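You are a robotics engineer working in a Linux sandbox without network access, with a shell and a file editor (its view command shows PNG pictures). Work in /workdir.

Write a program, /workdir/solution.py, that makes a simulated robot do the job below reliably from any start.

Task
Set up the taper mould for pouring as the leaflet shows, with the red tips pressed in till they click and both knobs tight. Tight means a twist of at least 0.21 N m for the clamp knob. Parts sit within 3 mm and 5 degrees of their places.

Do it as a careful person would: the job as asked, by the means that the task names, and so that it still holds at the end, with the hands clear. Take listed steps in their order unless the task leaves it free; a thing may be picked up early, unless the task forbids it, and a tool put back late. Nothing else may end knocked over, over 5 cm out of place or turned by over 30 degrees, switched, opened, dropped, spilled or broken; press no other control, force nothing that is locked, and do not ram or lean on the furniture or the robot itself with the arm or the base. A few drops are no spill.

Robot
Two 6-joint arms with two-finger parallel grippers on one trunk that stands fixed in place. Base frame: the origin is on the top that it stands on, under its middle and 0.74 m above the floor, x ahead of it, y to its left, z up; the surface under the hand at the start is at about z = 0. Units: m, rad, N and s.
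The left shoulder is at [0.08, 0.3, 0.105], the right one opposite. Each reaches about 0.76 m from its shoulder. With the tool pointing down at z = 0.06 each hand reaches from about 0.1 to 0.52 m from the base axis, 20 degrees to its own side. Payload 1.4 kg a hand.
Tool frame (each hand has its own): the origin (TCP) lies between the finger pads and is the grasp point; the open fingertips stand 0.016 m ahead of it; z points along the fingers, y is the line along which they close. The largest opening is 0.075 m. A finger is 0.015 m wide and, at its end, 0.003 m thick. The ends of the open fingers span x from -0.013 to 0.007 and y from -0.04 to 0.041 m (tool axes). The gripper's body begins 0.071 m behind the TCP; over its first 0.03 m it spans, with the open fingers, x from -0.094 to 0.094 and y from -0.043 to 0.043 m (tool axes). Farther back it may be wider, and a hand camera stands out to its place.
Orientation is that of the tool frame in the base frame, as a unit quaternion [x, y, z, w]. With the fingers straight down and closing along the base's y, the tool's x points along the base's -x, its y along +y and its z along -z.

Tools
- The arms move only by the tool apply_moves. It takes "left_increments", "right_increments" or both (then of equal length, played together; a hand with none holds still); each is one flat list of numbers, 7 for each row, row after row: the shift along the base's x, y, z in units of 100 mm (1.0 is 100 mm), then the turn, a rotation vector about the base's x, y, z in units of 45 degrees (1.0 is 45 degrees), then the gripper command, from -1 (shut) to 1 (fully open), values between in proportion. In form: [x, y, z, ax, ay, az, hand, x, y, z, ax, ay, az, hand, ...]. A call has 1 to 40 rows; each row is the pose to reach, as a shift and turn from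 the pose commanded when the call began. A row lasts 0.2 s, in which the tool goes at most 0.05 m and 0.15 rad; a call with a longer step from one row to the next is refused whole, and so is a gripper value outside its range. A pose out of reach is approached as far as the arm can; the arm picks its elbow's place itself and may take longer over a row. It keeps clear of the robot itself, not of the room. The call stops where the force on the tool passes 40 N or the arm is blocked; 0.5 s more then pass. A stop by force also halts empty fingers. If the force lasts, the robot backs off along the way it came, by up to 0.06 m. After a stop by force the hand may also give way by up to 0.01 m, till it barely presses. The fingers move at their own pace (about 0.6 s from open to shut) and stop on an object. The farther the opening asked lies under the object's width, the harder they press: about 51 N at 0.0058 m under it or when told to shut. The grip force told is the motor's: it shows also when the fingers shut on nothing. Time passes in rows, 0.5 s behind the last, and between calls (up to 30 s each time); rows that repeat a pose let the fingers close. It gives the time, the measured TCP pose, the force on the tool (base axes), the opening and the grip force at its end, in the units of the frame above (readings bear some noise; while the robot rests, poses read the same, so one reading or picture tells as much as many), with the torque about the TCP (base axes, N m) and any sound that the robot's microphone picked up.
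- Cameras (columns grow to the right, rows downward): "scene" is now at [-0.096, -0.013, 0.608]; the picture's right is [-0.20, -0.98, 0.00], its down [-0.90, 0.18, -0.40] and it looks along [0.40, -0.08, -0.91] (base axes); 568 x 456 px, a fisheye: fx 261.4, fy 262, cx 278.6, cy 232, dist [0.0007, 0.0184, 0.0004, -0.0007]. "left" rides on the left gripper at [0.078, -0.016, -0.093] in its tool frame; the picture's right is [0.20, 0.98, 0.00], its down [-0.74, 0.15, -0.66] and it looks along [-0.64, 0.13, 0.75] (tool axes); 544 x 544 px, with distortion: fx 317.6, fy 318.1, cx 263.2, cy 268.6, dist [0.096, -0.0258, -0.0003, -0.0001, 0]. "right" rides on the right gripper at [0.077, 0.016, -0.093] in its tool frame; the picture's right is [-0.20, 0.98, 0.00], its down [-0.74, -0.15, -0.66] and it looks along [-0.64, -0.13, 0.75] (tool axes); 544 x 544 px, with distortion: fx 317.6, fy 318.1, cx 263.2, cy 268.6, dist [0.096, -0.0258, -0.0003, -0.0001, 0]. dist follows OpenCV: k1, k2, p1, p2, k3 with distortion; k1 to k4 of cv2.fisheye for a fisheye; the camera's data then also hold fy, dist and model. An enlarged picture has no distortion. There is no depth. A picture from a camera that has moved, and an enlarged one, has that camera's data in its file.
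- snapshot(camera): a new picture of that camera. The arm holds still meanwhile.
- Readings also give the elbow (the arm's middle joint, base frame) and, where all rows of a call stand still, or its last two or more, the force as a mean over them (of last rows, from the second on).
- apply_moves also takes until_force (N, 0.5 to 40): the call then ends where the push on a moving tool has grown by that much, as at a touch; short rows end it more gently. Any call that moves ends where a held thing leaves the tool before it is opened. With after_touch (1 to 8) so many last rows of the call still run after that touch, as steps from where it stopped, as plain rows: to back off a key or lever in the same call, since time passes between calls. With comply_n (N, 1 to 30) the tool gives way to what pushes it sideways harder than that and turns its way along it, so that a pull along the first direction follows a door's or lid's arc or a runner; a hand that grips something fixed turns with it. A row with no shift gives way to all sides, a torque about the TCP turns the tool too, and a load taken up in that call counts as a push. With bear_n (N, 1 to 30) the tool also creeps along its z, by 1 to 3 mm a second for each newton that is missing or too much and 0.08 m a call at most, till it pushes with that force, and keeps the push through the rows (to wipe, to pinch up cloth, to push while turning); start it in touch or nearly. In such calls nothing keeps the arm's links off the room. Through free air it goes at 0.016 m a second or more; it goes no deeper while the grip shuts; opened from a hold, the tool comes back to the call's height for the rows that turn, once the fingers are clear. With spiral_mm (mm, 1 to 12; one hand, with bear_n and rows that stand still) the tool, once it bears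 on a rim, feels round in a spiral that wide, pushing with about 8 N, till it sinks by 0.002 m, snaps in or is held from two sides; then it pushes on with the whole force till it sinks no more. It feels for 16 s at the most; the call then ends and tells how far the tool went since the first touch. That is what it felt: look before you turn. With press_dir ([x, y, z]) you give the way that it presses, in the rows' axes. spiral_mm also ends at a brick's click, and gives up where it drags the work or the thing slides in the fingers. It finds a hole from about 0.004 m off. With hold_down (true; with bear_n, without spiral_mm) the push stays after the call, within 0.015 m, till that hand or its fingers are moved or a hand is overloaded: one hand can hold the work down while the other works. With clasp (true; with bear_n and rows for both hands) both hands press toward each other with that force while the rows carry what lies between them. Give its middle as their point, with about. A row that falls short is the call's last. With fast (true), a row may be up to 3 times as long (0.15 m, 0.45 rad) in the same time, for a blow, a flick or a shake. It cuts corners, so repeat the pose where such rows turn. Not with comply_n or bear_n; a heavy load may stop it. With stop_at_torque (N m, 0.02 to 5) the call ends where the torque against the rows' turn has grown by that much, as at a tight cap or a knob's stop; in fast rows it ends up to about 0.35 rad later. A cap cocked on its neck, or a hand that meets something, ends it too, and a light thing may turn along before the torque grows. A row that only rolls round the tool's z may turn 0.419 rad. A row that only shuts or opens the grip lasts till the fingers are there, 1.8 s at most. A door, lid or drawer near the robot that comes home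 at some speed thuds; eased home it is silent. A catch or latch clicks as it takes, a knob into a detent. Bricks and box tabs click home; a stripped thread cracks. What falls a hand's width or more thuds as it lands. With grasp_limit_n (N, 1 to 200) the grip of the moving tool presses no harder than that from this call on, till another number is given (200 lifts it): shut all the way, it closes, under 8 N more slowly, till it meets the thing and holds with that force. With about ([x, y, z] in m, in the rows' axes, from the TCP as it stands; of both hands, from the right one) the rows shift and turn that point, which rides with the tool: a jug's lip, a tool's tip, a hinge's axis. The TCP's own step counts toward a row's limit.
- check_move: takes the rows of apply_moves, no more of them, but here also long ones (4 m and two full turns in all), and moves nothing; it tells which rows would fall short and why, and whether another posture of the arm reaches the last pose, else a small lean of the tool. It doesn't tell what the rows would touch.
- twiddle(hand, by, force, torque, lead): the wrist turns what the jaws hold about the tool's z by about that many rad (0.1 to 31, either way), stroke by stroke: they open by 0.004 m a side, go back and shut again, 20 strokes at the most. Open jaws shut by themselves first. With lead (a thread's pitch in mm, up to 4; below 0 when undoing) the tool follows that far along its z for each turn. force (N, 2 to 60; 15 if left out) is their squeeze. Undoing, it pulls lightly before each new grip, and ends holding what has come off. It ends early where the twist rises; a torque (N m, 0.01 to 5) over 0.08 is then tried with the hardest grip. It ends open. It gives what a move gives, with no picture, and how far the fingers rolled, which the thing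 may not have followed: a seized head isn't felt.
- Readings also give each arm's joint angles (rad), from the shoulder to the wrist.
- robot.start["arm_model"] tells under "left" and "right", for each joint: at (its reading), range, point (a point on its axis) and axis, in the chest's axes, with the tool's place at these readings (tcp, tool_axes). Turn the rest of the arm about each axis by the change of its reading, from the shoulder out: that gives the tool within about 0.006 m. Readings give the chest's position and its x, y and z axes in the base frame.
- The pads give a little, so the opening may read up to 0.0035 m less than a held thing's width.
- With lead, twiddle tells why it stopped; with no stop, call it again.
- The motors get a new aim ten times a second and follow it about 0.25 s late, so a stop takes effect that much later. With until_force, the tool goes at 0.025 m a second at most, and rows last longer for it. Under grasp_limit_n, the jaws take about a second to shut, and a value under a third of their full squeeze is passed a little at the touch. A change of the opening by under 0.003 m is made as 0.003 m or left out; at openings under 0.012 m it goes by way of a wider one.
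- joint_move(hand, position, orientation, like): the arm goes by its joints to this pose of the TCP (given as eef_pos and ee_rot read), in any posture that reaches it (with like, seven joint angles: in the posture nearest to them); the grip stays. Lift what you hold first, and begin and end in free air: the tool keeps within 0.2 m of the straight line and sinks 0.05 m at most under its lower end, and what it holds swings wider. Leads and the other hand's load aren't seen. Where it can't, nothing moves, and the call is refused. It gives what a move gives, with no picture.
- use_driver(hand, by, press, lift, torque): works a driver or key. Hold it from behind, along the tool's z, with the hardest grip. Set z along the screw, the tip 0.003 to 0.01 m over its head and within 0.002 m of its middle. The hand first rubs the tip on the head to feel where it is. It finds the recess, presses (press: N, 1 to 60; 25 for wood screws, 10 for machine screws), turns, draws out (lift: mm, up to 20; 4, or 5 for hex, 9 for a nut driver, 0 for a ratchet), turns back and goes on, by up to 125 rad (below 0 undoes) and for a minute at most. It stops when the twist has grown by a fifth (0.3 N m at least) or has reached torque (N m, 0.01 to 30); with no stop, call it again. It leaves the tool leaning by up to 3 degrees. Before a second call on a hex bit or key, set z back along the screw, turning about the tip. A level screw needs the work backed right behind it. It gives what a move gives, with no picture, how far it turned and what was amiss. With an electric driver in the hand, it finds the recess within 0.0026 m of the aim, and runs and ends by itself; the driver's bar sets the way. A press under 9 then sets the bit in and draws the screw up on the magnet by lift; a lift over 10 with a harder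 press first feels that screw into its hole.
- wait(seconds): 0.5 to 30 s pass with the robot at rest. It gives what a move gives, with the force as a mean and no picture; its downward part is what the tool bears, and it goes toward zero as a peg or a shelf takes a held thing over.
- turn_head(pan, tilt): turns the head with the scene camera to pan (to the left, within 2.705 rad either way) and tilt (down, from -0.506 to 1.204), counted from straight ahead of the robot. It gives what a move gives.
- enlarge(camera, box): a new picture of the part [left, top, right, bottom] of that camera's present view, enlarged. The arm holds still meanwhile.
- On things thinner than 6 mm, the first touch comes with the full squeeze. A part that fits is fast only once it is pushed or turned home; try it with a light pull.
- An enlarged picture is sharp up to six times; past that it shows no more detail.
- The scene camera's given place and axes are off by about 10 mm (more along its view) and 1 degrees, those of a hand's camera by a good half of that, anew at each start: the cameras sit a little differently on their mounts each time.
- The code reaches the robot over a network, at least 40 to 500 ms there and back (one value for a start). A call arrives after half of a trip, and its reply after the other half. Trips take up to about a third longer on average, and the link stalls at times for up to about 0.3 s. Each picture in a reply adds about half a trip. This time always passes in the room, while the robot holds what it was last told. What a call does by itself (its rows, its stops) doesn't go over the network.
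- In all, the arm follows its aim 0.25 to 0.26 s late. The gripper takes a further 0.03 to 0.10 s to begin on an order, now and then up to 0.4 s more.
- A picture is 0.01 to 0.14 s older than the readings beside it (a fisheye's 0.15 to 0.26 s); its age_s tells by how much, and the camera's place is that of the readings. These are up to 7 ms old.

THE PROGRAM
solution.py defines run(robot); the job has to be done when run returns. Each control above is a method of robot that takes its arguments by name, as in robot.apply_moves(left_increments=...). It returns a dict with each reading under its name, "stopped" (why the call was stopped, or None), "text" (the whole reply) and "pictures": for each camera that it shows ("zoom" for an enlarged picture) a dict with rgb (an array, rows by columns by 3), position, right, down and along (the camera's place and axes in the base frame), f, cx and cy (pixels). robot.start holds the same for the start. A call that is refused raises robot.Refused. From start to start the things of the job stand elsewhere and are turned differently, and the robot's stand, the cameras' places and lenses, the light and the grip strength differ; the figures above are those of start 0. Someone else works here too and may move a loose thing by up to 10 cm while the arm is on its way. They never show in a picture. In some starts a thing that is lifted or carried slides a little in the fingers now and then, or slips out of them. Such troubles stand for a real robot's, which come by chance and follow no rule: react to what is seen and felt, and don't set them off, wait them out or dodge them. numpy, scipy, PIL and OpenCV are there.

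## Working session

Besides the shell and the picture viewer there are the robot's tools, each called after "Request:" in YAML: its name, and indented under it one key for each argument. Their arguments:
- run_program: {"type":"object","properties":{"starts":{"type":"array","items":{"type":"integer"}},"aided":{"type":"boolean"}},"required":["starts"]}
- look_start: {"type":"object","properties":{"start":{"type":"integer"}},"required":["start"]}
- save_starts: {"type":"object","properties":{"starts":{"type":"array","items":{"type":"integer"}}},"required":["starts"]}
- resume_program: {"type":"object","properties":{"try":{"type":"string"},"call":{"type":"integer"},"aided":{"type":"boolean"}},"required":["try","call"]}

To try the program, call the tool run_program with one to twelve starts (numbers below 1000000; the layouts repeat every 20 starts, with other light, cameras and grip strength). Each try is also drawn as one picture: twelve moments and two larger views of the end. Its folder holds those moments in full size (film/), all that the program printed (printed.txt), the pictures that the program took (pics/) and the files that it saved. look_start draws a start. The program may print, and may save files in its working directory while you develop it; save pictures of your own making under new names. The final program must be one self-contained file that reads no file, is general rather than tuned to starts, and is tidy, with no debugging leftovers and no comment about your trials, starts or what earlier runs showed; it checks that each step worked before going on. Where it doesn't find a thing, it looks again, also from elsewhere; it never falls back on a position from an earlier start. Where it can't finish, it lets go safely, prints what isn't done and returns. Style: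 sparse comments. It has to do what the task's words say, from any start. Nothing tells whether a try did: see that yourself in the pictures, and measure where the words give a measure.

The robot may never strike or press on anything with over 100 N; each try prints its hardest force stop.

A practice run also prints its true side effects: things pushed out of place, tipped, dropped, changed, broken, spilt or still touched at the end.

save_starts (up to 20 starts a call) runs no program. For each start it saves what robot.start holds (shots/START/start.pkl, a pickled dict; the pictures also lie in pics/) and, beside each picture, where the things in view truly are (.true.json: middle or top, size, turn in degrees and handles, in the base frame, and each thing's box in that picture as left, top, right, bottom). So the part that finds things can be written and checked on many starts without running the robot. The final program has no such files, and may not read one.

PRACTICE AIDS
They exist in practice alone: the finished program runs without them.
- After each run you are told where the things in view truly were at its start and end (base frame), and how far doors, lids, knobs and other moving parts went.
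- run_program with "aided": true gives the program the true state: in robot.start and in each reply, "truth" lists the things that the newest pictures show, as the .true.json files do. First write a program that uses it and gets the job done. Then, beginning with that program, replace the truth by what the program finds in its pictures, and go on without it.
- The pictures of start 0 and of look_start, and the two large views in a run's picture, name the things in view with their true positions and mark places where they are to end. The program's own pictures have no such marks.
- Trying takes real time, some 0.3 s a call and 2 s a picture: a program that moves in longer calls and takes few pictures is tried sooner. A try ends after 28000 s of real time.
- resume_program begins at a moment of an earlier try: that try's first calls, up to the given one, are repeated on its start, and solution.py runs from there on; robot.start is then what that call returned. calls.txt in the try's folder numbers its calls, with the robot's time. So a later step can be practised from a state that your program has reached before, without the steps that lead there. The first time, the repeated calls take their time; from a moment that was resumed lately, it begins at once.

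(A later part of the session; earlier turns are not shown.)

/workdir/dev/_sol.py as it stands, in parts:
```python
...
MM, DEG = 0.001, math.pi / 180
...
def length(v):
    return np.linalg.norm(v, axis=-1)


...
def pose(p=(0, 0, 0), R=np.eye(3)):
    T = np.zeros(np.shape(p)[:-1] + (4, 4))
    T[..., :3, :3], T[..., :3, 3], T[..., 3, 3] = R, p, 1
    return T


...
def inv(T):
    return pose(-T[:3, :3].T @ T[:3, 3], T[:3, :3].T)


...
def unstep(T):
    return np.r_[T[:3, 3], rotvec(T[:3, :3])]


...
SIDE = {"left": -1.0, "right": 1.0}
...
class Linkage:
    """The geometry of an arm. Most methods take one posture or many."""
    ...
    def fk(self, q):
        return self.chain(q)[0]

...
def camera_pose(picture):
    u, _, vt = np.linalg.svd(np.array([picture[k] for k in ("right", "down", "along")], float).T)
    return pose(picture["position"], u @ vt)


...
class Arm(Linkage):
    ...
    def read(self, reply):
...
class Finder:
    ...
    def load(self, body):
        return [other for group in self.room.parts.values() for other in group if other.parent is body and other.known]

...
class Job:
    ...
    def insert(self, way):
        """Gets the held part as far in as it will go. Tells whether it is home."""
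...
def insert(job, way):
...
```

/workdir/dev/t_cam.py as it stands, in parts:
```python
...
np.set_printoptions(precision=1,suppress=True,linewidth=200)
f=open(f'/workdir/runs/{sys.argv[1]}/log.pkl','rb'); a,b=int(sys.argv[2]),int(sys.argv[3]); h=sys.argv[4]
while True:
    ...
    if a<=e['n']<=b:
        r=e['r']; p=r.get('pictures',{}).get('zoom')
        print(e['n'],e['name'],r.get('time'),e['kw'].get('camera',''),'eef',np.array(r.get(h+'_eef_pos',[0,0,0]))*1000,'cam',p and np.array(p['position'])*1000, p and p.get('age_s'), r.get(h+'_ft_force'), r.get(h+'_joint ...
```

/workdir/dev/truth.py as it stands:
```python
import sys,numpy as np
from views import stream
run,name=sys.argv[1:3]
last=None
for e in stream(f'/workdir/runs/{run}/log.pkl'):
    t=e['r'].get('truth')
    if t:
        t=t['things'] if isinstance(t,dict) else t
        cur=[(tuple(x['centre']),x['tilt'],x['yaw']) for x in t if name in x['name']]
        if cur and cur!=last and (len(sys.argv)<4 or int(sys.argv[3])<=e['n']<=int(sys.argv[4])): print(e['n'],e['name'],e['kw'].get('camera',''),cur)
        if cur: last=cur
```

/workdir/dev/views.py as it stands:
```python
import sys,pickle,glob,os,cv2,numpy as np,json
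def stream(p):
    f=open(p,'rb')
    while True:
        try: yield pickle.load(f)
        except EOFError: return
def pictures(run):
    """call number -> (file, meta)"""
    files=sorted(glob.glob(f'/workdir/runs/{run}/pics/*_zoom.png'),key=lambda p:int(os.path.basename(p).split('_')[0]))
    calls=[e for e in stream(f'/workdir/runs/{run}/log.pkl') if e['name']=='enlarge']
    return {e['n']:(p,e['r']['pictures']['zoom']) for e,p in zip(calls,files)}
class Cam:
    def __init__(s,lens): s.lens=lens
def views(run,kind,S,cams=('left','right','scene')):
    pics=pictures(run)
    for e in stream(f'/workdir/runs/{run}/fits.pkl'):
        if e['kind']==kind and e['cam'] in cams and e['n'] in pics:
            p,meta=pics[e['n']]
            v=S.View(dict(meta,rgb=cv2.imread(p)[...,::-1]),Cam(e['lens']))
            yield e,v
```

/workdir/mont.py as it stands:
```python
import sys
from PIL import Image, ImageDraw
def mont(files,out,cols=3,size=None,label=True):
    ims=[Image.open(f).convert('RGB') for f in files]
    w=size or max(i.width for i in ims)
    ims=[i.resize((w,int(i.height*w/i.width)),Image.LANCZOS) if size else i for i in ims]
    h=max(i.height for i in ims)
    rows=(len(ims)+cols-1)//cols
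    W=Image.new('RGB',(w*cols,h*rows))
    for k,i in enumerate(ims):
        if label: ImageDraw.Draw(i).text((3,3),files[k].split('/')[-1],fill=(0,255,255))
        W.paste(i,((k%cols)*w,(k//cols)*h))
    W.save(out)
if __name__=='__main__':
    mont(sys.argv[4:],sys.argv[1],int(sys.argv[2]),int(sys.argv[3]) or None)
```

```bash
cd /workdir/dev; cat > t_cam2.py <<'E'
import sys,pickle,glob,numpy as np
sys.path.insert(0,'/workdir')
for n in ('1_geo','2_parts','3_vision'): exec(open(f'/workdir/src/{n}.py').read())
np.set_printoptions(precision=2,suppress=True,linewidth=200)
D=[];big=[]
for run in sorted(glob.glob('/workdir/runs/038_start*')):
    f=open(run+'/log.pkl','rb'); tcp={}; M={h:[] for h in SIDE}; m0={}
    while True:
        try: e=pickle.load(f)
        except EOFError: break
        r=e['r']
        for h in SIDE:
            if h+'_eef_pos' in r: tcp[h]=pose(r[h+'_eef_pos'],Rotation.from_quat(r[h+'_ee_rot']).as_matrix())
            if e['name']=='start': m0[h]=inv(tcp[h])@camera_pose(r['pictures'][h])
        if e['name']=='enlarge' and e['kw']['camera'] in SIDE:
            h=e['kw']['camera']; p=r['pictures']['zoom']
            M[h].append((e['n'],inv(tcp[h])@camera_pose(p)))
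    for h in SIDE:
        X=np.array([unstep(m@inv(m0[h])) for n,m in M[h]]); med=np.median(X,0); R=X-med
        if run[-2:] in('80','91'): print(run[-7:],h,med[:3]/MM,med[3:]/DEG,'sd',np.median(np.abs(R[:,:3]),0)*1.48/MM,np.median(np.abs(R[:,3:]),0)*1.48/DEG)
        for (n,m),x in zip(M[h],R):
            D.append((length(x[:3])/MM,length(x[3:])/DEG))
            if length(x[:3])>1.5*MM: big.append(f'{run[-2:]}{h[0]}{n}:{length(x[:3])/MM:.1f}')
D=np.array(D); print(len(D),np.percentile(D,[10,50,90,99],axis=0).T); print(' '.join(big)); print(repr(p['position']),p['position'][0],p['right'][0])
E
python3 t_cam2.py
```

```text
start80 left [ 1.54 -0.53 -0.87] [-0.16 -0.04 -0.02] sd [0.36 0.6  0.65] [0.04 0.06 0.05]
start80 right [-0.07  0.24 -0.01] [-0.21 -0.04 -0.03] sd [0.2  0.22 0.18] [0.06 0.08 0.05]
start91 left [1.78 1.35 0.44] [-0.04  0.15 -0.02] sd [0.73 0.44 0.33] [0.07 0.07 0.05]
start91 right [-0.15  0.04  0.07] [0.1  0.02 0.07] sd [0.13 0.19 0.15] [0.07 0.06 0.06]
2775 [[0.22 0.61 2.05 2.89]
 [0.05 0.09 0.16 0.3 ]]
80l36:2.7 80l40:1.7 80l72:2.3 80l74:2.0 80l77:2.1 80l81:1.5 80l92:1.6 80l797:1.9 80l798:1.9 80r662:1.7 82l41:2.0 82l47:2.6 82l51:1.7 82l75:1.6 82l77:1.8 82l79:1.7 82l82:1.6 82l100:2.0 82l102:1.6 82l104:1.6 82l107:1.6 82l126:2.1 82l128:2.0 82l130:1.9 82l133:2.3 82l152:2.0 82l154:2.4 82l156:2.4 82l159:2.1 82l164:1.5 82l295:1.6 82l297:1.9 82l299:1.9 82l302:2.1 82l376:2.1 82l378:2.1 82l381:2.0 82l408:2.2 82l410:2.2 82l412:2.1 82l415:2.3 82l555:2.4 82l557:1.9 82l559:1.9 82l562:2.1 82l609:1.8 82l610:1.7 82l621:2.0 82l622:2.7 82l633:1.8 82l634:1.8 82l721:1.8 82l722:1.8 82l766:1.7 82l767:1.7 82l906:1.7 82r1101:1.6 82r1104:1.8 82r1105:1.8 84l45:1.9 84l131:1.6 84l157:1.8 84l378:2.4 84l380:1.6 84l444:1.5 88l55:2.3 88l64:2.6 88l65:2.6 88l68:1.6 88l77:2.4 88l81:2.5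 88l108:2.1 88l110:2.2 88l112:2.1 88l115:2.1 88l133:2.2 88l135:2.3 88l138:2.6 88l156:2.1 88l158:2.6 88l161:2.4 88l165:2.3 88l196:1.6 88l197:1.6 88l286:1.8 88l291:1.8 88l368:1.9 88l370:2.2 88l373:2.6 88l400:2.0 88l402:2.1 88l404:1.9 88l407:2.0 88l434:2.1 88l436:2.2 88l439:2.6 88l460:1.7 88l461:1.7 88l466:2.4 88l468:2.5 88l471:2.2 88l538:1.6 88l603:2.2 88l604:2.2 88l615:2.3 88l616:2.3 88l627:2.5 88l628:2.5 88l706:1.9 88l715:2.4 88l716:2.5 88r89:1.8 91l36:2.1 91l40:2.1 91l46:3.1 91l72:3.1 91l74:3.1 91l77:2.3 91l81:1.5 91l197:2.4 91l199:1.9 91l202:2.3 91l224:2.5 91l226:2.7 91l229:2.2 91l366:2.7 91l368:3.0 91l371:3.0 91l397:2.7 91l399:2.7 91l402:2.9 91l679:2.5 91l863:2.4 91l959:2.6 91l1134:2.6 91l1280:2.4 91l1600:2.5 92l57:2.5 92l61:1.8 92l70:1.7 92l76:2.3 92l77:2.3 92l251:1.7 92l254:1.8 92l263:2.2 92l265:2.0 92l268:2.2 92l311:1.7 92l313:1.9 92l316:1.6 92l671:2.0 92l672:2.3 92l683:2.1 92l684:2.1 92l695:2.5 92l696:2.5 92l799:2.4 92l800:2.4 92l837:2.1 92l838:2.1 92l998:1.9 92r1093:2.2 92r1094:2.3 93l59:3.2 93l65:2.4 93l94:1.7 93l96:1.6 93l98:1.5 93l101:1.6 93l121:2.5 93l123:2.5 93l125:2.4 93l128:2.3 93l146:2.2 93l148:2.1 93l151:2.3 93l174:2.8 93l176:3.6 93l179:2.8 93l313:2.3 93l315:2.8 93l318:2.6 93l347:2.4 93l349:2.6 93l352:2.9 93l379:2.3 93l381:2.3 93l384:2.1 93l411:2.4 93l413:2.7 93l415:2.3 93l418:3.1 93l536:2.0 93l537:2.0 93l548:1.9 93l549:2.0 93l560:2.3 93l561:2.3 93l715:2.0 93l716:1.9 94l37:2.5 94l41:2.1 94l76:2.8 94l78:3.2 94l80:3.0 94l83:2.7 94l112:2.7 94l114:2.6 94l116:2.5 94l119:2.8 94l141:2.9 94l143:2.7 94l145:2.6 94l148:2.6 94l384:2.3 94l386:2.4 94l388:2.4 94l391:2.3 94l806:2.6 94l808:2.4 94l810:2.6 94l813:4.0 94l838:2.3 94l840:2.5 94l843:2.5 94l869:2.3 94l871:2.6 94l873:2.4 94l876:2.7 94l902:2.4 94l904:2.3 94l907:2.7 94l934:1.6 94l936:1.5 94l1002:1.9 94l1004:1.9 94l1007:1.8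 94l1010:1.5 94l1011:1.5 94l1016:1.6 94l1017:1.6 94l1025:2.3 94l1026:2.2 94l1037:2.1 94l1038:2.0 94l1049:2.1 94l1050:2.3 94l1139:1.9 94l1140:1.8 94l1182:1.6 94l1360:1.5 95l59:1.8 95l65:1.9 95l69:2.4 95l99:2.3 95l101:2.1 95l103:2.5 95l106:2.2 95l109:1.7 95l110:1.7 95l118:1.6 95l119:1.6 95l124:2.5 95l126:2.4 95l128:2.7 95l131:2.4 95l154:2.6 95l156:2.8 95l158:2.5 95l161:2.7 95l185:2.7 95l187:2.6 95l190:2.8 95l320:2.5 95l322:2.6 95l324:2.5 95l327:2.4 95l352:2.2 95l354:2.2 95l356:2.4 95l359:2.4 95l383:1.7 95l385:2.3 95l387:2.2 95l390:2.1 95l419:2.1 95l421:2.4 95l423:2.4 95l426:2.5 95l430:1.5 95l567:1.9 95l569:2.2 95l571:2.1 95l574:1.5 95l592:2.3 95l593:2.3 95l604:2.4 95l605:2.5 95l616:2.3 95l617:2.4 95l689:1.6 95l690:1.6 95l709:2.1 95l710:2.1 95l753:1.9 95l754:1.8 97l55:2.4 97l59:2.7 97l68:2.6 97l71:1.7 97l74:3.0 97l75:3.0 97l150:3.3 97l152:3.2 97l154:3.2 97l157:3.2 97l176:2.4 97l178:2.6 97l181:2.6 97l243:2.4 97l245:2.6 97l247:2.2 97l250:2.5 97l417:2.5 97l419:2.7 97l421:2.6 97l424:2.5 97l454:2.2 97l456:2.0 97l458:2.3 97l461:2.1 97l490:2.3 97l492:2.1 97l494:1.8 97l497:2.0 97l525:2.0 97l527:2.5 97l529:2.1 97l532:2.3 97l595:2.7 97l597:3.0 97l599:2.7 97l602:2.8 97r704:2.9 98l45:1.8 98l48:1.7 98l51:2.3 98l55:2.4 98l62:1.7 98l87:1.7 98l116:1.6 98l119:2.2 98l120:2.3 98l128:2.2 98l129:2.2 98l132:1.6 98l135:1.5 98l137:2.0 98l140:1.9 98l144:1.8 98l145:1.9 98l153:1.6 98l154:1.6 98l157:1.6 98l160:2.1 98l162:2.4 98l165:2.6 98l169:1.5 98l170:1.5 98l177:1.5 98l178:1.5 98l181:1.8 98l227:2.2 98l229:2.3 98l232:2.5 98l358:1.6 98l360:2.1 98l363:1.8 98l389:1.6 98l391:2.1 98l393:1.7 98l396:1.6 98l400:1.7 98l401:1.7 98l416:1.5 98l420:1.6 98l423:1.7 98l428:1.8 98l432:1.8 98l433:1.8 98l451:1.5 98l455:1.8 98l458:1.9 98l460:1.6 98l462:1.8 98l465:2.1 98l468:1.6 98l469:1.6 98l488:1.6 98l489:1.6 98l492:1.6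 98l494:1.5 98l496:1.5 98l502:1.6 98l503:1.6 98l519:1.8 98l520:1.8 98l523:1.8 98l532:2.1 98l534:2.4 98l537:2.1 98l541:1.6 98l542:1.6 98l546:1.7 98l548:1.6 98l551:1.7 98l552:1.7 98l555:1.8 99l56:2.3 99l65:1.6 99l68:1.9 99l71:1.6 99l74:2.2 99l75:2.1 99l103:1.9 99l134:2.0 99l135:2.1 99l143:1.8 99l144:1.8 99l147:1.8 99l170:1.9 99l171:1.9 99l174:2.0 99l179:1.7 99l184:1.7 99l188:2.1 99l189:2.1 99l197:2.0 99l198:2.1 99l201:1.5 99l246:2.0 99l248:1.9 99l251:1.8 99l254:2.1 99l255:2.1 99l259:2.1 99l261:2.2 99l268:1.7 99l269:1.7 99l272:2.4 99l350:2.1 99l351:2.2 99l366:1.9 99l367:2.0 99l370:1.9 99l382:1.8 99l383:1.9 99l399:1.8 99l400:1.8 99l403:2.0 99l415:1.9 99l416:1.9 99l431:1.7 99l432:1.7 99l435:1.9 99l455:1.9 99l456:2.0 99l460:2.0 99l464:2.2 99l465:2.2 99l468:1.7 99l538:1.5 99l543:1.6 99l644:1.5 99l646:1.7 99l776:1.7 99l777:1.8 99l781:2.3 99l783:2.1 99l785:1.9 99l787:1.8 99l789:2.1 99l790:2.1 99l793:2.2 99l798:1.6 99l800:1.7 99l805:1.8 99l940:1.7 99l941:1.7 99l958:2.0 99l1015:2.1 99l1016:2.1 99l1052:1.9 99l1053:3.1 99l1054:3.1 99l1055:3.2 99l1056:3.2 99l1057:3.3 99l1058:3.3 99l1059:3.3 99l1137:1.7
array([-0.09,  0.38,  0.17]) -0.0869 -0.9613
```

```bash
cd /workdir/dev; cat > t_cam3.py <<'E'
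import sys,pickle,glob,numpy as np
sys.path.insert(0,'/workdir')
for n in ('1_geo','2_parts','3_vision'): exec(open(f'/workdir/src/{n}.py').read())
np.set_printoptions(precision=2,suppress=True,linewidth=200)
for run in sorted(glob.glob('/workdir/runs/038_start*'))[::2]:
    f=open(run+'/log.pkl','rb'); tcp={}; fk={}; M={h:[] for h in SIDE}; E={h:[] for h in SIDE}
    while True:
        try: e=pickle.load(f)
        except EOFError: break
        r=e['r']
        for h in SIDE:
            if h+'_eef_pos' in r:
                tcp[h]=pose(r[h+'_eef_pos'],Rotation.from_quat(r[h+'_ee_rot']).as_matrix()); fk[h]=Linkage(h).fk(np.array(r[h+'_joint angles'])[[0,1,3,4,5,6]])
        if e['name']=='enlarge' and e['kw']['camera'] in SIDE:
            h=e['kw']['camera']; p=r['pictures']['zoom']
            M[h].append((tcp[h],fk[h],camera_pose(p)))
    for h in SIDE:
        A=np.array(M[h]); sd=lambda R:np.median(np.abs(R-np.median(R,0)),0)*1.48/MM
        d=A[:,0,:3,3]-A[:,1,:3,3]
        out=[]
        for k in (0,1):
            # cam = tcp + R m + b
            X=np.concatenate([A[:,k,:3,:3],np.tile(np.eye(3),(len(A),1,1))],2).reshape(-1,6); y=(A[:,2,:3,3]-A[:,k,:3,3]).ravel()
            s=np.linalg.lstsq(X,y,rcond=None)[0]; out+=['|',s/MM,sd((y-X@s).reshape(-1,3))]
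        print(run[-2:],h[0],'eef-fk',np.median(d,0)/MM,sd(d),*out)
E
python3 t_cam3.py
```

```text
80 l eef-fk [-0.02 -0.    0.13] [0.27 0.22 0.28] | [ 77.46 -16.09 -93.49   0.61   1.56  -0.19] [0.15 0.2  0.28] | [ 77.52 -16.2  -93.22   0.62   1.67   0.22] [0.28 0.28 0.31]
80 r eef-fk [ 0.02 -0.05  0.03] [0.23 0.19 0.26] | [ 77.48  16.08 -93.42  -0.19  -0.04   0.14] [0.19 0.2  0.19] | [ 77.44  16.07 -93.5   -0.16  -0.06   0.09] [0.23 0.19 0.23]
84 l eef-fk [-0.03  0.    0.02] [0.26 0.27 0.28] | [ 77.5  -16.1  -93.36   0.8    0.77  -0.03] [0.17 0.18 0.22] | [ 77.49 -16.07 -93.37   0.75   0.76  -0.03] [0.23 0.2  0.26]
84 r eef-fk [-0.07 -0.03  0.11] [0.28 0.29 0.3 ] | [ 77.51  16.08 -93.41  -0.11   0.06   0.1 ] [0.28 0.21 0.2 ] | [ 77.5   16.11 -93.44  -0.1    0.02   0.15] [0.27 0.21 0.24]
91 l eef-fk [-0.01 -0.12  0.09] [0.34 0.22 0.21] | [ 77.41 -16.05 -93.55   1.57   0.04  -0.3 ] [0.23 0.19 0.17] | [ 77.41 -16.08 -93.49   1.53  -0.03  -0.19] [0.21 0.25 0.15]
91 r eef-fk [-0.02  0.    0.07] [0.28 0.31 0.36] | [ 77.56  15.83 -93.2   -0.41   0.18   0.35] [0.25 0.14 0.15] | [ 77.56  15.87 -93.16  -0.33   0.15   0.44] [0.24 0.32 0.27]
93 l eef-fk [0.01 0.01 0.02] [0.21 0.24 0.25] | [ 77.43 -16.09 -93.52  -0.28   1.55  -0.24] [0.14 0.22 0.2 ] | [ 77.47 -16.04 -93.52  -0.28   1.53  -0.18] [0.19 0.19 0.26]
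93 r eef-fk [ 0.03  0.01 -0.02] [0.26 0.18 0.33] | [ 77.45  16.03 -93.51  -0.1   -0.12   0.05] [0.23 0.25 0.19] | [ 77.43  16.03 -93.52  -0.13  -0.1    0.04] [0.35 0.19 0.24]
95 l eef-fk [0.01 0.   0.03] [0.21 0.23 0.28] | [ 77.52 -16.1  -93.41   1.42   0.67  -0.1 ] [0.18 0.19 0.16] | [ 77.47 -16.07 -93.45   1.41   0.67  -0.1 ] [0.22 0.21 0.23]
95 r eef-fk [-0.06 -0.05 -0.  ] [0.29 0.25 0.3 ] | [ 77.37  16.1  -93.49  -0.1    0.07   0.02] [0.2  0.14 0.21] | [ 77.54  16.07 -93.41  -0.15   0.09   0.21] [0.21 0.24 0.25]
98 l eef-fk [-0.03 -0.01  0.03] [0.21 0.23 0.19] | [ 77.48 -16.04 -93.34  -1.37   1.01  -0.08] [0.17 0.18 0.15] | [ 77.47 -16.05 -93.46  -1.33   1.03  -0.14] [0.18 0.19 0.15]
98 r eef-fk [-0.06 -0.04 -0.02] [0.32 0.18 0.26] | [ 77.38  16.   -93.65  -0.17  -0.22  -0.14] [0.17 0.22 0.14] | [ 77.42  16.02 -93.44  -0.22  -0.26   0.09] [0.27 0.18 0.29]
```

```bash
cd /workdir/runs/038_start98; grep -n -E '====|TROUBLE|SCREWED|STOPPED|FOUND knob|LAID|laid' notes.txt | cut -c1-170 | tail -32; cat ../../dev/inject.py; grep -n '^OPT' solution.py | tail -1
```

```text
218:[157 231s] ==== PLAN tip left cost 3.3 lean 10 0.04
246:[185 270s] ==== PLAN tip left cost 10.6 lean 10 0.08
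253:[224 277s] ==== RELAY tip left 7.374780149876617 [ 0.32 -0.  ] 0.0 0.0 lean 0
267:[239 337s] ==== PLAN tip right cost 4.1 lean 10 0.08
328:[286 390s] ==== PLAN tip right cost 4.7 lean 10 0.08
369:[323 423s] ==== PLAN brace right cost 1.6 lean 20 0.0
414:[356 471s] ==== PLAN tube left cost 4.3 lean 10 0.08
458:[387 517s] ==== PLAN tube left cost 3.7 lean 20 0.04
503:[420 566s] ==== PLAN tube left cost 2.8 lean 20 0.0
549:[455 620s] ==== PLAN tube left cost 2.0 lean 20 -0.04
598:[492 677s] ==== PLAN tube left cost 1.5 lean 20 -0.08
654:[530 730s] ==== PLAN trough left cost 3.4 lean 20 0.0
695:[561 772s] ==== PLAN knob left cost 5.4 lean 30 -0.148
758:[634 979s] SCREWED False 123.92313277805526 turned 1877.3976544814773
1064:[671 1020s] FOUND knob 0.68 [160.11 -51.99  30.33] 93.23298322090976 -96.33728367534495
1065:[671 1020s] ==== PLAN knob left cost inf lean 57 0.148
1066:[671 1020s] !!!! TROUBLE the knob is out of reach
1076:[677 1020s] ==== PLAN knob left cost inf lean 57 0.148
1077:[677 1020s] !!!! TROUBLE the knob is out of reach
1081:[683 1020s] ==== PLAN knob left cost inf lean 57 0.148
1082:[683 1020s] !!!! TROUBLE the knob is out of reach
1087:[689 1020s] ==== PLAN knob left cost inf lean 57 0.148
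1088:[689 1020s] !!!! TROUBLE the knob is out of reach
1093:[695 1020s] ==== PLAN knob left cost inf lean 57 0.148
1094:[695 1020s] !!!! TROUBLE the knob is out of reach
1099:[701 1020s] ==== PLAN knob left cost inf lean 57 0.148
1100:[701 1020s] !!!! TROUBLE the knob is out of reach
1105:[707 1020s] ==== PLAN knob left cost inf lean 57 0.148
1106:[707 1020s] !!!! TROUBLE the knob is out of reach
1111:[713 1020s] ==== PLAN knob left cost inf lean 57 0.148
1112:[713 1020s] !!!! TROUBLE the knob is out of reach
1117:[719 1020s] !!!! STOPPED too many troubles


# ================================================================ practice scenarios
def scenario():
    return int(os.getcwd().rsplit('start', 1)[1]) if 'start' in os.getcwd() else OPT.get('start')


def lay_down(job, kind, tilt):
    room = job.room
    for body in sorted((b for b in room.parts[kind] if not b.seated), key=lambda b: abs(b.middle()[1])):
        spots = room.free_spots(body, tilt)
        for spot in [spots[k] for k in room.rng.permutation(len(spots))[:40]]:
            cost, arm, G = plan(room, body, spot, 0, 0)
            if cost < 25:
                note('#### LAYING', kind.name, arm.hand, cost, spot[:2, 3], yaw_of(spot) / DEG, 'lean %.0f' % (180 - tilt_of(G) / DEG))
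                job.part = body
                job.pick(arm, body, G, kind.draw)
                job.put_down(arm, spot)
                return
    note('#### no way to lay', kind.name)


_fit, _insert = Job.fit, Job.insert


def fit(job, kind):
    for name, left, tilt in OPT.get('lay', {}).get(scenario(), []):
        if name == kind.name and name not in DEV and sum(not b.seated for b in job.room.parts[kind]) <= left and not job.busy():
            DEV[name] = True
            job.finder.search([BASE, kind])
            return lay_down(job, kind, tilt * DEG)
    return _fit(job, kind)


def insert(job, way):
    angle = OPT.get('skew', {}).get(scenario(), {}).get(way.kind.name)
    if not angle or 'skew' + way.kind.name in DEV:
        return _insert(job, way)
    DEV['skew' + way.kind.name], keep = True, way.seat
    note('#### SKEW', way.kind.name, angle)
    way.seat = keep @ turned(pose(), angle * DEG * UP, way.end)
    try:
        return _insert(job, way)
    finally:
        way.seat = keep


Job.fit, Job.insert = fit, insert
2392:OPT=dict(cap=1900,troubles=8,lay={84:[('tip',1,66)],91:[('tube',1,90)],98:[('knob',1,66)],97:[('pin',1,78)]},skew={92:dict(brace=0.8),94:dict(brace=-0.8),95:dict(trough=0.8),99:dict(bridge=1.5)})
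```

```bash
cd /workdir/runs/038_start91; grep -n -E '====|TROUBLE|SCREWED|STOPPED|FOUND tube|LAID|laid' notes.txt | cut -c1-170 | tail -32
```

```text
315:[222 375s] ==== PLAN tip left cost 6.6 lean 20 0.04
346:[245 422s] ==== PLAN tip right cost 3.8 lean 10 0.08
390:[319 475s] ==== RELAY bridge right 17.786193104222974 [ 0.16 -0.12] 119.99999999999999 0.0 lean 0
409:[333 546s] ==== PLAN brace right cost 1.6 lean 30 0.0
454:[364 598s] ==== PLAN tube left cost 2.1 lean 20 0.08
501:[395 657s] ==== PLAN tube left cost 3.2 lean 20 0.04
544:[425 714s] ==== PLAN tube left cost 3.3 lean 30 0.0
588:[456 769s] ==== PLAN tube left cost 3.0 lean 30 -0.04
688:[531 866s] FOUND tube 0.72 [-141.29  265.42   12.02] 89.60157764733512 -0.9795136246006962
689:[531 866s] ==== PLAN tube left cost inf lean 54 -0.08
696:[676 866s] ==== RELAY tube left 31.18707338646685 [0.2 0.1] 150.0 89.60157764733512 lean 85
704:[679 994s] !!!! TROUBLE the tube is not where it was
713:[698 1005s] ==== PLAN tube left cost inf lean 54 -0.08
719:[860 1005s] ==== RELAY tube left 31.189376251363488 [0.14 0.08] 59.99999999999999 89.55988866111994 lean 85
727:[863 1134s] !!!! TROUBLE the tube is not where it was
736:[882 1150s] ==== PLAN tube left cost inf lean 54 -0.08
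737:[956 1150s] ==== RELAY tube left 30.837773365512398 [0.18 0.08] 59.99999999999999 89.53742318986029 lean 85
745:[959 1228s] !!!! TROUBLE the tube is not where it was
754:[978 1240s] ==== PLAN tube left cost inf lean 54 -0.08
760:[1131 1240s] ==== RELAY tube left 34.546987752490104 [ 0.14 -0.  ] 119.99999999999999 89.52088184916819 lean 85
768:[1134 1363s] !!!! TROUBLE the tube is not where it was
777:[1153 1374s] ==== PLAN tube left cost inf lean 54 -0.08
779:[1277 1374s] ==== RELAY tube left 37.20135913734836 [0.14 0.08] 59.99999999999999 89.5059273158791 lean 85
787:[1280 1480s] !!!! TROUBLE the tube is not where it was
796:[1299 1495s] ==== PLAN tube left cost inf lean 53 -0.08
797:[1424 1495s] ==== RELAY tube left 30.315547388225845 [0.2  0.07] 90.0 89.49497769838992 lean 84
799:[1425 1596s] STOPPED left 
800:[1426 1597s] !!!! TROUBLE the arm was stopped
809:[1436 1601s] ==== PLAN tube left cost inf lean 54 -0.08
818:[1597 1601s] ==== RELAY tube left 30.854026759059927 [0.2  0.07] 90.0 89.50139436884038 lean 85
826:[1600 1720s] !!!! TROUBLE the tube is not where it was
834:[1610 1734s] !!!! STOPPED too many troubles
```

```bash
cd /workdir/runs/038_start91; grep -n -E '####' notes.txt; sed -n '634,660p;686,712p' notes.txt | cut -c1-200;  cd ../038_start98; grep -n '####' notes.txt; sed -n '759,785p;1060,1066p' notes.txt | cut -c1-170
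```

```text
635:[494 830s] #### LAYING tube left 14.66159549371458 [0.18 0.08] -120.00000000000004 lean 75
[490 830s] SEATED tube 
[494 830s] #### LAYING tube left 14.66159549371458 [0.18 0.08] -120.00000000000004 lean 75
[494 830s] travel left tries 0 cost 11 rows 10 hit 0.0
[496 839s]   see#319 left tube rack n=56 shown=0.98 share=0.48 chi=3 [ 0.4 -0.8  0.6] [-0.3 -0.1 -0. ]
[496 839s]   see#320 left tube rack n=56 shown=0.98 share=0.48 chi=3 [ 0.3 -0.9  0.7] [-0.3 -0.1  0. ]
[496 839s]   see#321 left tube n=56 shown=0.80 share=0.48 chi=0 [ 0.  -0.1 -0. ] [-0.1 -0.1 -0. ]
[496 839s]   see#322 left tube n=56 shown=0.80 share=0.48 chi=0 [-0.1 -0.2 -0. ] [-0.2 -0.  -0. ]
[496 839s]     tube [349.  171.7  59.5] yaw 90.2 tilt 0.3 sd [0.6 0.4 0.2] true [342. 181.  60.] -88.0 0
[498 842s]   see#323 left tube n=52 shown=0.79 share=0.49 chi=3 [-0.2  0.1  0.6] [-0.3  0.2 -0.1]
[498 842s] at grip [ 0.36 -0.6   0.34]
[499 844s] shut 23.0 55.5
[501 847s]   see#324 left tube n=46 shown=0.70 share=0.56 chi=1 [ 0.2 -0.3  0.1] [-0.4  0.1  0. ]
[501 847s]   see#325 left tube n=45 shown=0.68 share=0.54 chi=1 [ 0.1 -0.3  0.1] [-0.4  0.1  0. ]
[501 847s]   see#326 left tube n=47 shown=0.70 share=0.57 chi=1 [-0.1 -0.6  0.1] [-0.6  0.4  0. ]
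[501 847s] in hand [0.76 0.04 1.01] [ 0.17  0.27 -0.25] gap 23.0 true [0.341, 0.181, 0.106] [0.056, 0.156] 0
[501 847s] travel left tries 0 cost 23 rows 20 hit 0.0
[504 859s] travel left tries 0 cost 24 rows 23 hit 0.0
[514 866s]   see#327 scene tube n=86 shown=1.00 share=0.23 chi=7 [ 7.9 34.2  0. ] [-0.  0. -0.]
[514 866s]   see#328 scene tube n=63 shown=1.00 share=0.55 chi=1 [-0.5 -0.2 -0.9] [0.3 0.6 0. ]
[515 866s]   see#329 scene tube n=47 shown=0.55 share=0.34 chi=9 [  0.5 -20.  -19. ] [ 3.1 -0.6 -0. ]
[516 866s]   see#330 scene tube n=48 shown=0.61 share=0.30 chi=6 [ -0.6 -18.3  -8. ] [ 3.3  0.6 -0. ]
[517 866s]   see#331 scene tube n=86 shown=1.00 share=0.44 chi=11 [44.1  2.8 -0. ] [0. 0. 0.]
[517 866s]   see#332 scene tube n=46 shown=0.53 share=0.27 chi=6 [ -0.8 -18.3  10.9] [ 1.7  0.9 -0. ]
[518 866s]   see#333 scene tube n=63 shown=1.00 share=0.45 chi=1 [ 0.2  3.5 -1. ] [-1.4 -0.2  0. ]
[519 866s]   see#334 scene tube n=57 shown=0.85 share=0.27 chi=1 [ 0.5 -0.3  1.2] [ 0.3 -0.6  0. ]
[520 866s]   see#335 scene tube n=66 shown=0.77 share=0.24 chi=2 [-1.3 16.1  0. ] [-0. -0. -0.]
[520 866s]   see#336 scene tube n=25 shown=0.29 share=0.12 chi=5 [ 0.3 -0.6  5.6] [-14.4  -0.3   0. ]
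[531 866s]   see#362 scene tube n=86 shown=1.00 share=0.26 chi=1 [ 0.6  0.7 -0. ] [ 0. -0.  0.]
[531 866s]   see#363 scene tube n=49 shown=0.78 share=0.40 chi=11 [ -0.3 -27.3 -22.1] [-6.3  0.4  0. ]
[531 866s] FOUND tube 0.72 [-141.29  265.42   12.02] 89.60157764733512 -0.9795136246006962
[531 866s] ==== PLAN tube left cost inf lean 54 -0.08
[578 866s] barred left [ 0.49 -0.65  2.59  1.18  2.18  1.52] [0.62]
[580 866s] barred left [ 2.95 -0.38  2.55  0.62  1.5  -0.2 ] [0.64]
[589 866s] barred left [ 0.88 -0.75  2.72  0.91  2.59  1.25] [0.29]
[611 866s] barred left [ 0.31 -0.88  2.8   0.8   2.    0.73] [0.76]
[639 866s] barred left [ 0.95 -0.64  2.66  1.25  2.6   1.72] [0.52]
[664 866s] barred left [ 0.68 -0.23  2.44  0.85  1.53 -0.37] [0.63]
[676 866s] ==== RELAY tube left 31.18707338646685 [0.2 0.1] 150.0 89.60157764733512 lean 85
[676 866s] travel left tries 1 cost 42 rows 33 hit 0.0
[679 994s]   see#364 left tube n=87 shown=1.00 share=0.19 chi=0 [-0.2 -0.3 -0.1] [-0.1  0.1 -0. ]
[679 994s]   see#365 left tube n=77 shown=0.90 share=0.21 chi=5 [-0.7 14.4  1.2] [1.2 0.5 0. ]
[679 994s]   see#366 left tube n=26 shown=0.30 share=0.31 chi=1 [-8.6 13.6  0. ] [ 0.  0. -0.]
[679 994s]   see#367 left tube n=78 shown=0.91 share=0.28 chi=3 [-1.8 14.1  1.3] [3.  2.1 0. ]
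[679 994s]   see#368 left tube n=79 shown=0.92 share=0.24 chi=2 [-1.4 12.9  1.1] [0.2 1.7 0. ]
[679 994s]   alias tube 0.00 0.0, 0.00 0.0
[679 994s] !!!! TROUBLE the tube is not where it was
[679 994s] travel left tries 3 cost 32 rows 32 hit 0.0
[682 1005s]   see#369 scene base n=560 shown=1.00 share=0.81 chi=1 [0. 0. 0.] [-0.  0. -0.]
[684 1005s]   see#370 scene pin block n=290 shown=1.00 share=0.97 chi=3 [ 0.   0.1 -0. ] [0.1 0.  0. ]
[686 1005s]   see#371 scene trough n=327 shown=1.00 share=0.98 chi=4 [ 0.  0. -0.] [-0.1  0.  -0. ]
[687 1005s]   see#372 scene knob n=95 shown=1.00 share=0.78 chi=0 [0. 0. 0.] [ 0. -0. -0.]
[688 1005s]   see#373 scene knob n=104 shown=1.00 share=0.84 chi=0 [-0.  0. -0.] [ 0.  -0.  -0.1]
[689 1005s]   see#374 scene bridge n=138 shown=1.00 share=0.99 chi=16 [-5.5  2.2  0. ] [-0.   0.  -0.2]
[698 1005s]   see#375 scene tube n=86 shown=1.00 share=0.72 chi=1 [ 0.  -0.1  0. ] [ 0. -0.  0.]
760:[641 989s] #### LAYING knob right 6.75490306343368 [ 0.36 -0.34] 90.0 lean 46
[636 984s] travel left tries 0 cost 12 rows 12 hit 0.0
[641 989s] #### LAYING knob right 6.75490306343368 [ 0.36 -0.34] 90.0 lean 46
[641 989s] travel right tries 0 cost 19 rows 19 hit 0.0
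[643 995s]   see#350 right knob n=107 shown=1.00 share=0.19 chi=13 [-1.2 -2.1 -3.2] [-0.4  0.3 -0.2]
[643 995s]   see#351 right knob n=107 shown=1.00 share=0.89 chi=10 [ 5.2  1.1 -5.9] [-0.9 -0.8  0.1]
[643 995s]     knob [ 120.5 -118.2    7.3] yaw 21.0 tilt 1.1 sd [1.2 1.1 0.8]
[645 998s]   see#352 right knob n=109 shown=1.00 share=0.62 chi=3 [0.1 0.4 0.8] [ 0.  -0.2  0. ]
[645 998s] at grip [3.08 0.96 1.3 ]
[647 1001s]   see#353 right knob n=109 shown=1.00 share=0.66 chi=2 [-0.   0.3 -0.2] [-0.1 -0.  -0. ]
[647 1001s] at grip [0.5  0.56 0.26]
[648 1003s] shut 32.0 27.0
[650 1004s]   see#354 right knob n=104 shown=0.95 share=0.62 chi=1 [0.1 0.7 0.4] [ 0.2 -0.3  0.1]
[650 1004s]   see#355 right knob n=104 shown=0.95 share=0.57 chi=0 [0.1 0.7 0.4] [ 0.4 -0.3  0. ]
[650 1004s]   see#356 right knob n=104 shown=0.95 share=0.58 chi=0 [0.1 1.9 0.1] [ 1.5 -0.   0.2]
[650 1004s] in hand [1.68 0.   0.7 ] [-0.1   0.21  0.32] gap 32.0
[650 1004s] travel right tries 1 cost 19 rows 17 hit 0.0
[653 1014s] travel right tries 0 cost 21 rows 21 hit 0.0
[663 1020s]   see#357 scene knob n=88 shown=0.85 share=0.54 chi=1 [1.9 0.6 0. ] [ 0.  -0.  -3.6]
[663 1020s]   see#358 scene knob n=88 shown=0.85 share=0.54 chi=1 [1.9 0.6 0. ] [ 0.  -0.  -3.6]
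[663 1020s]   see#359 scene knob n=66 shown=0.85 share=0.53 chi=3 [0.7 1.7 3.1] [ 6.6  2.  -2.8]
[663 1020s]   see#360 scene knob n=93 shown=0.83 share=0.34 chi=5 [ 2.8 -0.3  4.9] [-11.4  -2.    5. ]
[663 1020s]   see#361 scene knob n=93 shown=0.83 share=0.42 chi=3 [2.3 3.  4.9] [-12.   -0.1   5.5]
[663 1020s]   see#362 scene knob n=108 shown=0.98 share=0.46 chi=2 [0.6 0.9 0.4] [ 1.3 -1.5 -2.1]
[663 1020s]   see#363 scene knob n=93 shown=0.90 share=0.36 chi=3 [ 1.2 -3.5  1.5] [-11.6  -1.7   5. ]
[663 1020s]   see#364 scene knob n=95 shown=0.92 share=0.52 chi=2 [0.6 1.5 0. ] [ 2.5 -1.9 -0.5]
[663 1020s]   see#365 scene knob n=91 shown=0.89 share=0.43 chi=4 [1.8 3.6 2.9] [13.  -1.8 -6.6]
[663 1020s]   see#366 scene knob n=84 shown=0.85 share=0.43 chi=5 [-0.6  3.5 -0.1] [16.5  1.9 -7.3]
[671 1020s]   see#641 scene knob n=110 shown=1.00 share=0.48 chi=2 [ 0.3 -9.3  9.8] [-3.  -0.8 -0. ]
[671 1020s]   see#642 scene knob n=82 shown=0.98 share=0.32 chi=1 [ 0.1  0.1 -1.1] [ 2.3 -0.2  0.3]
[671 1020s]   see#643 scene knob n=35 shown=0.47 share=0.61 chi=11 [-0.  22.6 20.5] [-7.8  0.   0.6]
[671 1020s]   see#644 scene knob n=14 shown=0.19 share=0.57 chi=13 [-0.1 18.2 26.6] [-9.9  0.2  0. ]
[671 1020s] FOUND knob 0.68 [160.11 -51.99  30.33] 93.23298322090976 -96.33728367534495
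[671 1020s] ==== PLAN knob left cost inf lean 57 0.148
[671 1020s] !!!! TROUBLE the knob is out of reach
```

```bash
cd /workdir; grep 'see#' runs/038_start98/notes.txt | awk '$1=="[671" || $1=="[670"|| $1=="[669"' | awk '{split($8,a,"="); if (a[2]>0.62) print}' | cut -c1-130; ls runs/038_start98/film runs/038_start91/film | head -40 | tr '\n' ' '; python3 dev/truth.py 038_start91 tube 2>&1| tail -5 | cut -c1-250; python3 dev/truth.py 038_start98 knob 2>&1 | tail -4| cut -c1-250
```

```text
[669 1020s]   see#564 scene knob n=17 shown=0.17 share=0.64 chi=7 [35.1  7.8  0. ] [-0.  0.  0.]
[669 1020s]   see#573 scene knob n=50 shown=0.48 share=0.63 chi=11 [ -9.1  22.7 -20.1] [-3.4  0.5  1.9]
[669 1020s]   see#578 scene knob n=19 shown=0.18 share=0.71 chi=15 [-1.  38.6 -2. ] [ 8.7  0.1 -4.7]
[669 1020s]   see#583 scene knob n=21 shown=0.19 share=0.73 chi=12 [ -0.1  30.  -19. ] [4.2 0.  0.5]
[669 1020s]   see#585 scene knob n=18 shown=0.16 share=0.77 chi=12 [ 0.2 32.4  5.1] [-2.  -0.8 -0.2]
[670 1020s]   see#592 scene knob n=104 shown=0.93 share=0.64 chi=3 [ 1.1 -2.5  0.4] [-6.4 -3.   2.7]
[671 1020s]   see#631 scene knob n=112 shown=1.00 share=0.64 chi=14 [ -0.9 -22.6 -15.4] [-27.7   2.9  -0. ]
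[671 1020s]   see#632 scene knob n=112 shown=1.00 share=0.68 chi=9 [ -1.  -13.4 -21. ] [-7.5  3.3  0. ]
[671 1020s]   see#633 scene knob n=111 shown=1.00 share=0.66 chi=9 [ -0.9   1.9 -23. ] [12.3  2.8  0. ]
[671 1020s]   see#640 scene knob n=19 shown=0.17 share=0.82 chi=11 [  0.   26.7 -16.9] [-3.3 -0.2  0.3]
runs/038_start91/film: 00_0s.png 01_47s.png 02_104s.png 03_153s.png 04_254s.png 05_402s.png 06_619s.png 07_804s.png 08_1008s.png 09_1178s.png 10_1447s.png 11_1740s.png  runs/038_start98/film: 00_0s.png 01_32s.png 02_84s.png 03_126s.png 04_182s.png 05_258s.png 06_412s.png 07_566s.png 08_696s.png 09_823s.png 10_1022s.png 11_1161s.png 489 apply_moves  [((0.288, 0.05, 0.072), 0, 162.0), ((0.288, 0.01, 0.072), 0, 132.0), ((0.288, -0.03, 0.072), 0, -118.0), ((0.287, -0.07, 0.072), 0, -118.0), ((0.342, 0.181, 0.06), 0, -88.0), ((0.287, -0.03, 0.075), 0, -90.0)]
500 apply_moves  [((0.288, 0.05, 0.072), 0, 162.0), ((0.288, 0.01, 0.072), 0, 132.0), ((0.288, -0.03, 0.072), 0, -118.0), ((0.287, -0.07, 0.072), 0, -118.0), ((0.341, 0.181, 0.106), 0, -88.0), ((0.287, -0.03, 0.075), 0, -90.0)]
502 apply_moves  [((0.288, 0.05, 0.072), 0, 162.0), ((0.288, 0.01, 0.072), 0, 132.0), ((0.288, -0.03, 0.072), 0, -118.0), ((0.287, -0.07, 0.072), 0, -118.0), ((0.155, 0.046, 0.03), 90, 151.0), ((0.287, -0.03, 0.075), 0, -90.0)]
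503 apply_moves  [((0.288, 0.05, 0.072), 0, 162.0), ((0.288, 0.01, 0.072), 0, 132.0), ((0.288, -0.03, 0.072), 0, -118.0), ((0.287, -0.07, 0.072), 0, -118.0), ((0.156, 0.045, 0.012), 90, 151.0), ((0.287, -0.03, 0.075), 0, -90.0)]
504 apply_moves  [((0.288, 0.05, 0.072), 0, 162.0), ((0.288, 0.01, 0.072), 0, 132.0), ((0.288, -0.03, 0.072), 0, -118.0), ((0.287, -0.07, 0.072), 0, -118.0), ((0.153, 0.046, 0.012), 90, 151.0), ((0.287, -0.03, 0.075), 0, -90.0)]
```

```bash
cd /workdir; python3 mont.py /tmp/m.png 4 400 runs/038_start91/see0327.jpg runs/038_start91/see0328.jpg runs/038_start91/see0331.jpg runs/038_start91/see0375.jpg runs/038_start98/see0357.jpg runs/038_start98/see0359.jpg runs/038_start98/see0362.jpg runs/038_start98/see0632.jpg runs/038_start91/film/08_1008s.png runs/038_start98/film/11_1161s.png runs/038_start91/see0333.jpg runs/038_start91/see0364.jpg; sed -n '660,686p' runs/038_start91/notes.txt | cut -c1-110
```

```text
[520 866s]   see#336 scene tube n=25 shown=0.29 share=0.12 chi=5 [ 0.3 -0.6  5.6] [-14.4  -0.3   0. ]
[521 866s]   see#337 scene tube n=80 shown=0.93 share=0.29 chi=23 [ 4.7 66.  -0. ] [-0. -0. -0.]
[522 866s]   see#338 scene tube n=86 shown=1.00 share=0.28 chi=25 [ 46.  -49.   -0.2] [-0.   0.1  0. ]
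[522 866s]   see#339 scene tube n=86 shown=1.00 share=0.72 chi=2 [ 0.3 -3.3  8.7] [ 1.5 -0.4 -0. ]
[523 866s]   see#340 scene tube n=76 shown=0.88 share=0.42 chi=40 [40.  78.9 -0. ] [-0.  0.  0.]
[524 866s]   see#341 scene tube n=77 shown=0.90 share=0.28 chi=1 [-12.9   1.    0. ] [ 0.  0. -0.]
[524 866s]   see#342 scene tube n=76 shown=0.88 share=0.22 chi=1 [-8.9  0.9 -0. ] [-0. -0. -0.]
[524 866s]   see#343 scene tube n=58 shown=0.91 share=0.14 chi=7 [ 0.  -4.4 -3.2] [18.  0.  0.]
[525 866s]   see#344 scene tube n=86 shown=1.00 share=0.40 chi=2 [-18.   5.  -0.] [ 0. -0. -0.]
[525 866s]   see#345 scene tube n=86 shown=1.00 share=0.42 chi=1 [-11.1  -2.3   0. ] [ 0. -0. -0.]
[525 866s]   see#346 scene tube n=31 shown=0.49 share=0.33 chi=19 [  0.6 -21.3  -4.4] [18.3 -0.7  0. ]
[526 866s]   see#347 scene tube n=86 shown=1.00 share=0.30 chi=9 [  4.3 -38.8   0. ] [-0.  0. -0.]
[526 866s]   see#348 scene tube n=71 shown=0.83 share=0.24 chi=9 [ 18.4 -37.9   0. ] [-0.  0. -0.]
[527 866s]   see#349 scene tube n=86 shown=1.00 share=0.36 chi=0 [ 0.  -1.4  0. ] [0. 0. 0.]
[527 866s]   see#350 scene tube n=86 shown=1.00 share=0.27 chi=1 [-0.1 -1.7  0. ] [-0.  0. -0.]
[527 866s]   see#351 scene tube n=65 shown=1.00 share=0.35 chi=6 [ 0.1 21.4 13.2] [ 1.5 -0.   0. ]
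[528 866s]   see#352 scene tube n=86 shown=1.00 share=0.27 chi=4 [ 23.2 -12.6  -0.1] [ 0.  0. -0.]
[528 866s]   see#353 scene tube n=86 shown=1.00 share=0.21 chi=4 [ 23.2 -10.4  -0. ] [-0. -0. -0.]
[528 866s]   see#354 scene tube n=87 shown=1.00 share=0.50 chi=14 [ -1.1   5.6 -36.5] [1.  1.2 0. ]
[529 866s]   see#355 scene tube n=86 shown=1.00 share=0.34 chi=8 [33.1 19.5  0. ] [0. 0. 0.]
[529 866s]   see#356 scene tube n=71 shown=0.83 share=0.33 chi=12 [42.3 22.   0. ] [-0.  0.  0.]
[529 866s]   see#357 scene tube n=40 shown=0.63 share=0.32 chi=8 [ -0.2  19.7 -17.5] [-0.7  0.2  0. ]
[530 866s]   see#358 scene tube n=86 shown=1.00 share=0.31 chi=8 [-32.9  -8.4  -0. ] [-0.  0. -0.]
[530 866s]   see#359 scene tube n=86 shown=1.00 share=0.33 chi=8 [-27.8 -21.3   0.1] [ 0.  0. -0.]
[530 866s]   see#360 scene tube n=65 shown=1.00 share=0.26 chi=7 [ 0.2 10.3 24.5] [ 1.3 -0.3 -0. ]
[531 866s]   see#361 scene tube n=85 shown=0.99 share=0.35 chi=0 [ 0.1 -0.5 -0. ] [-0. -0. -0.]
[531 866s]   see#362 scene tube n=86 shown=1.00 share=0.26 chi=1 [ 0.6  0.7 -0. ] [ 0. -0.  0.]
```

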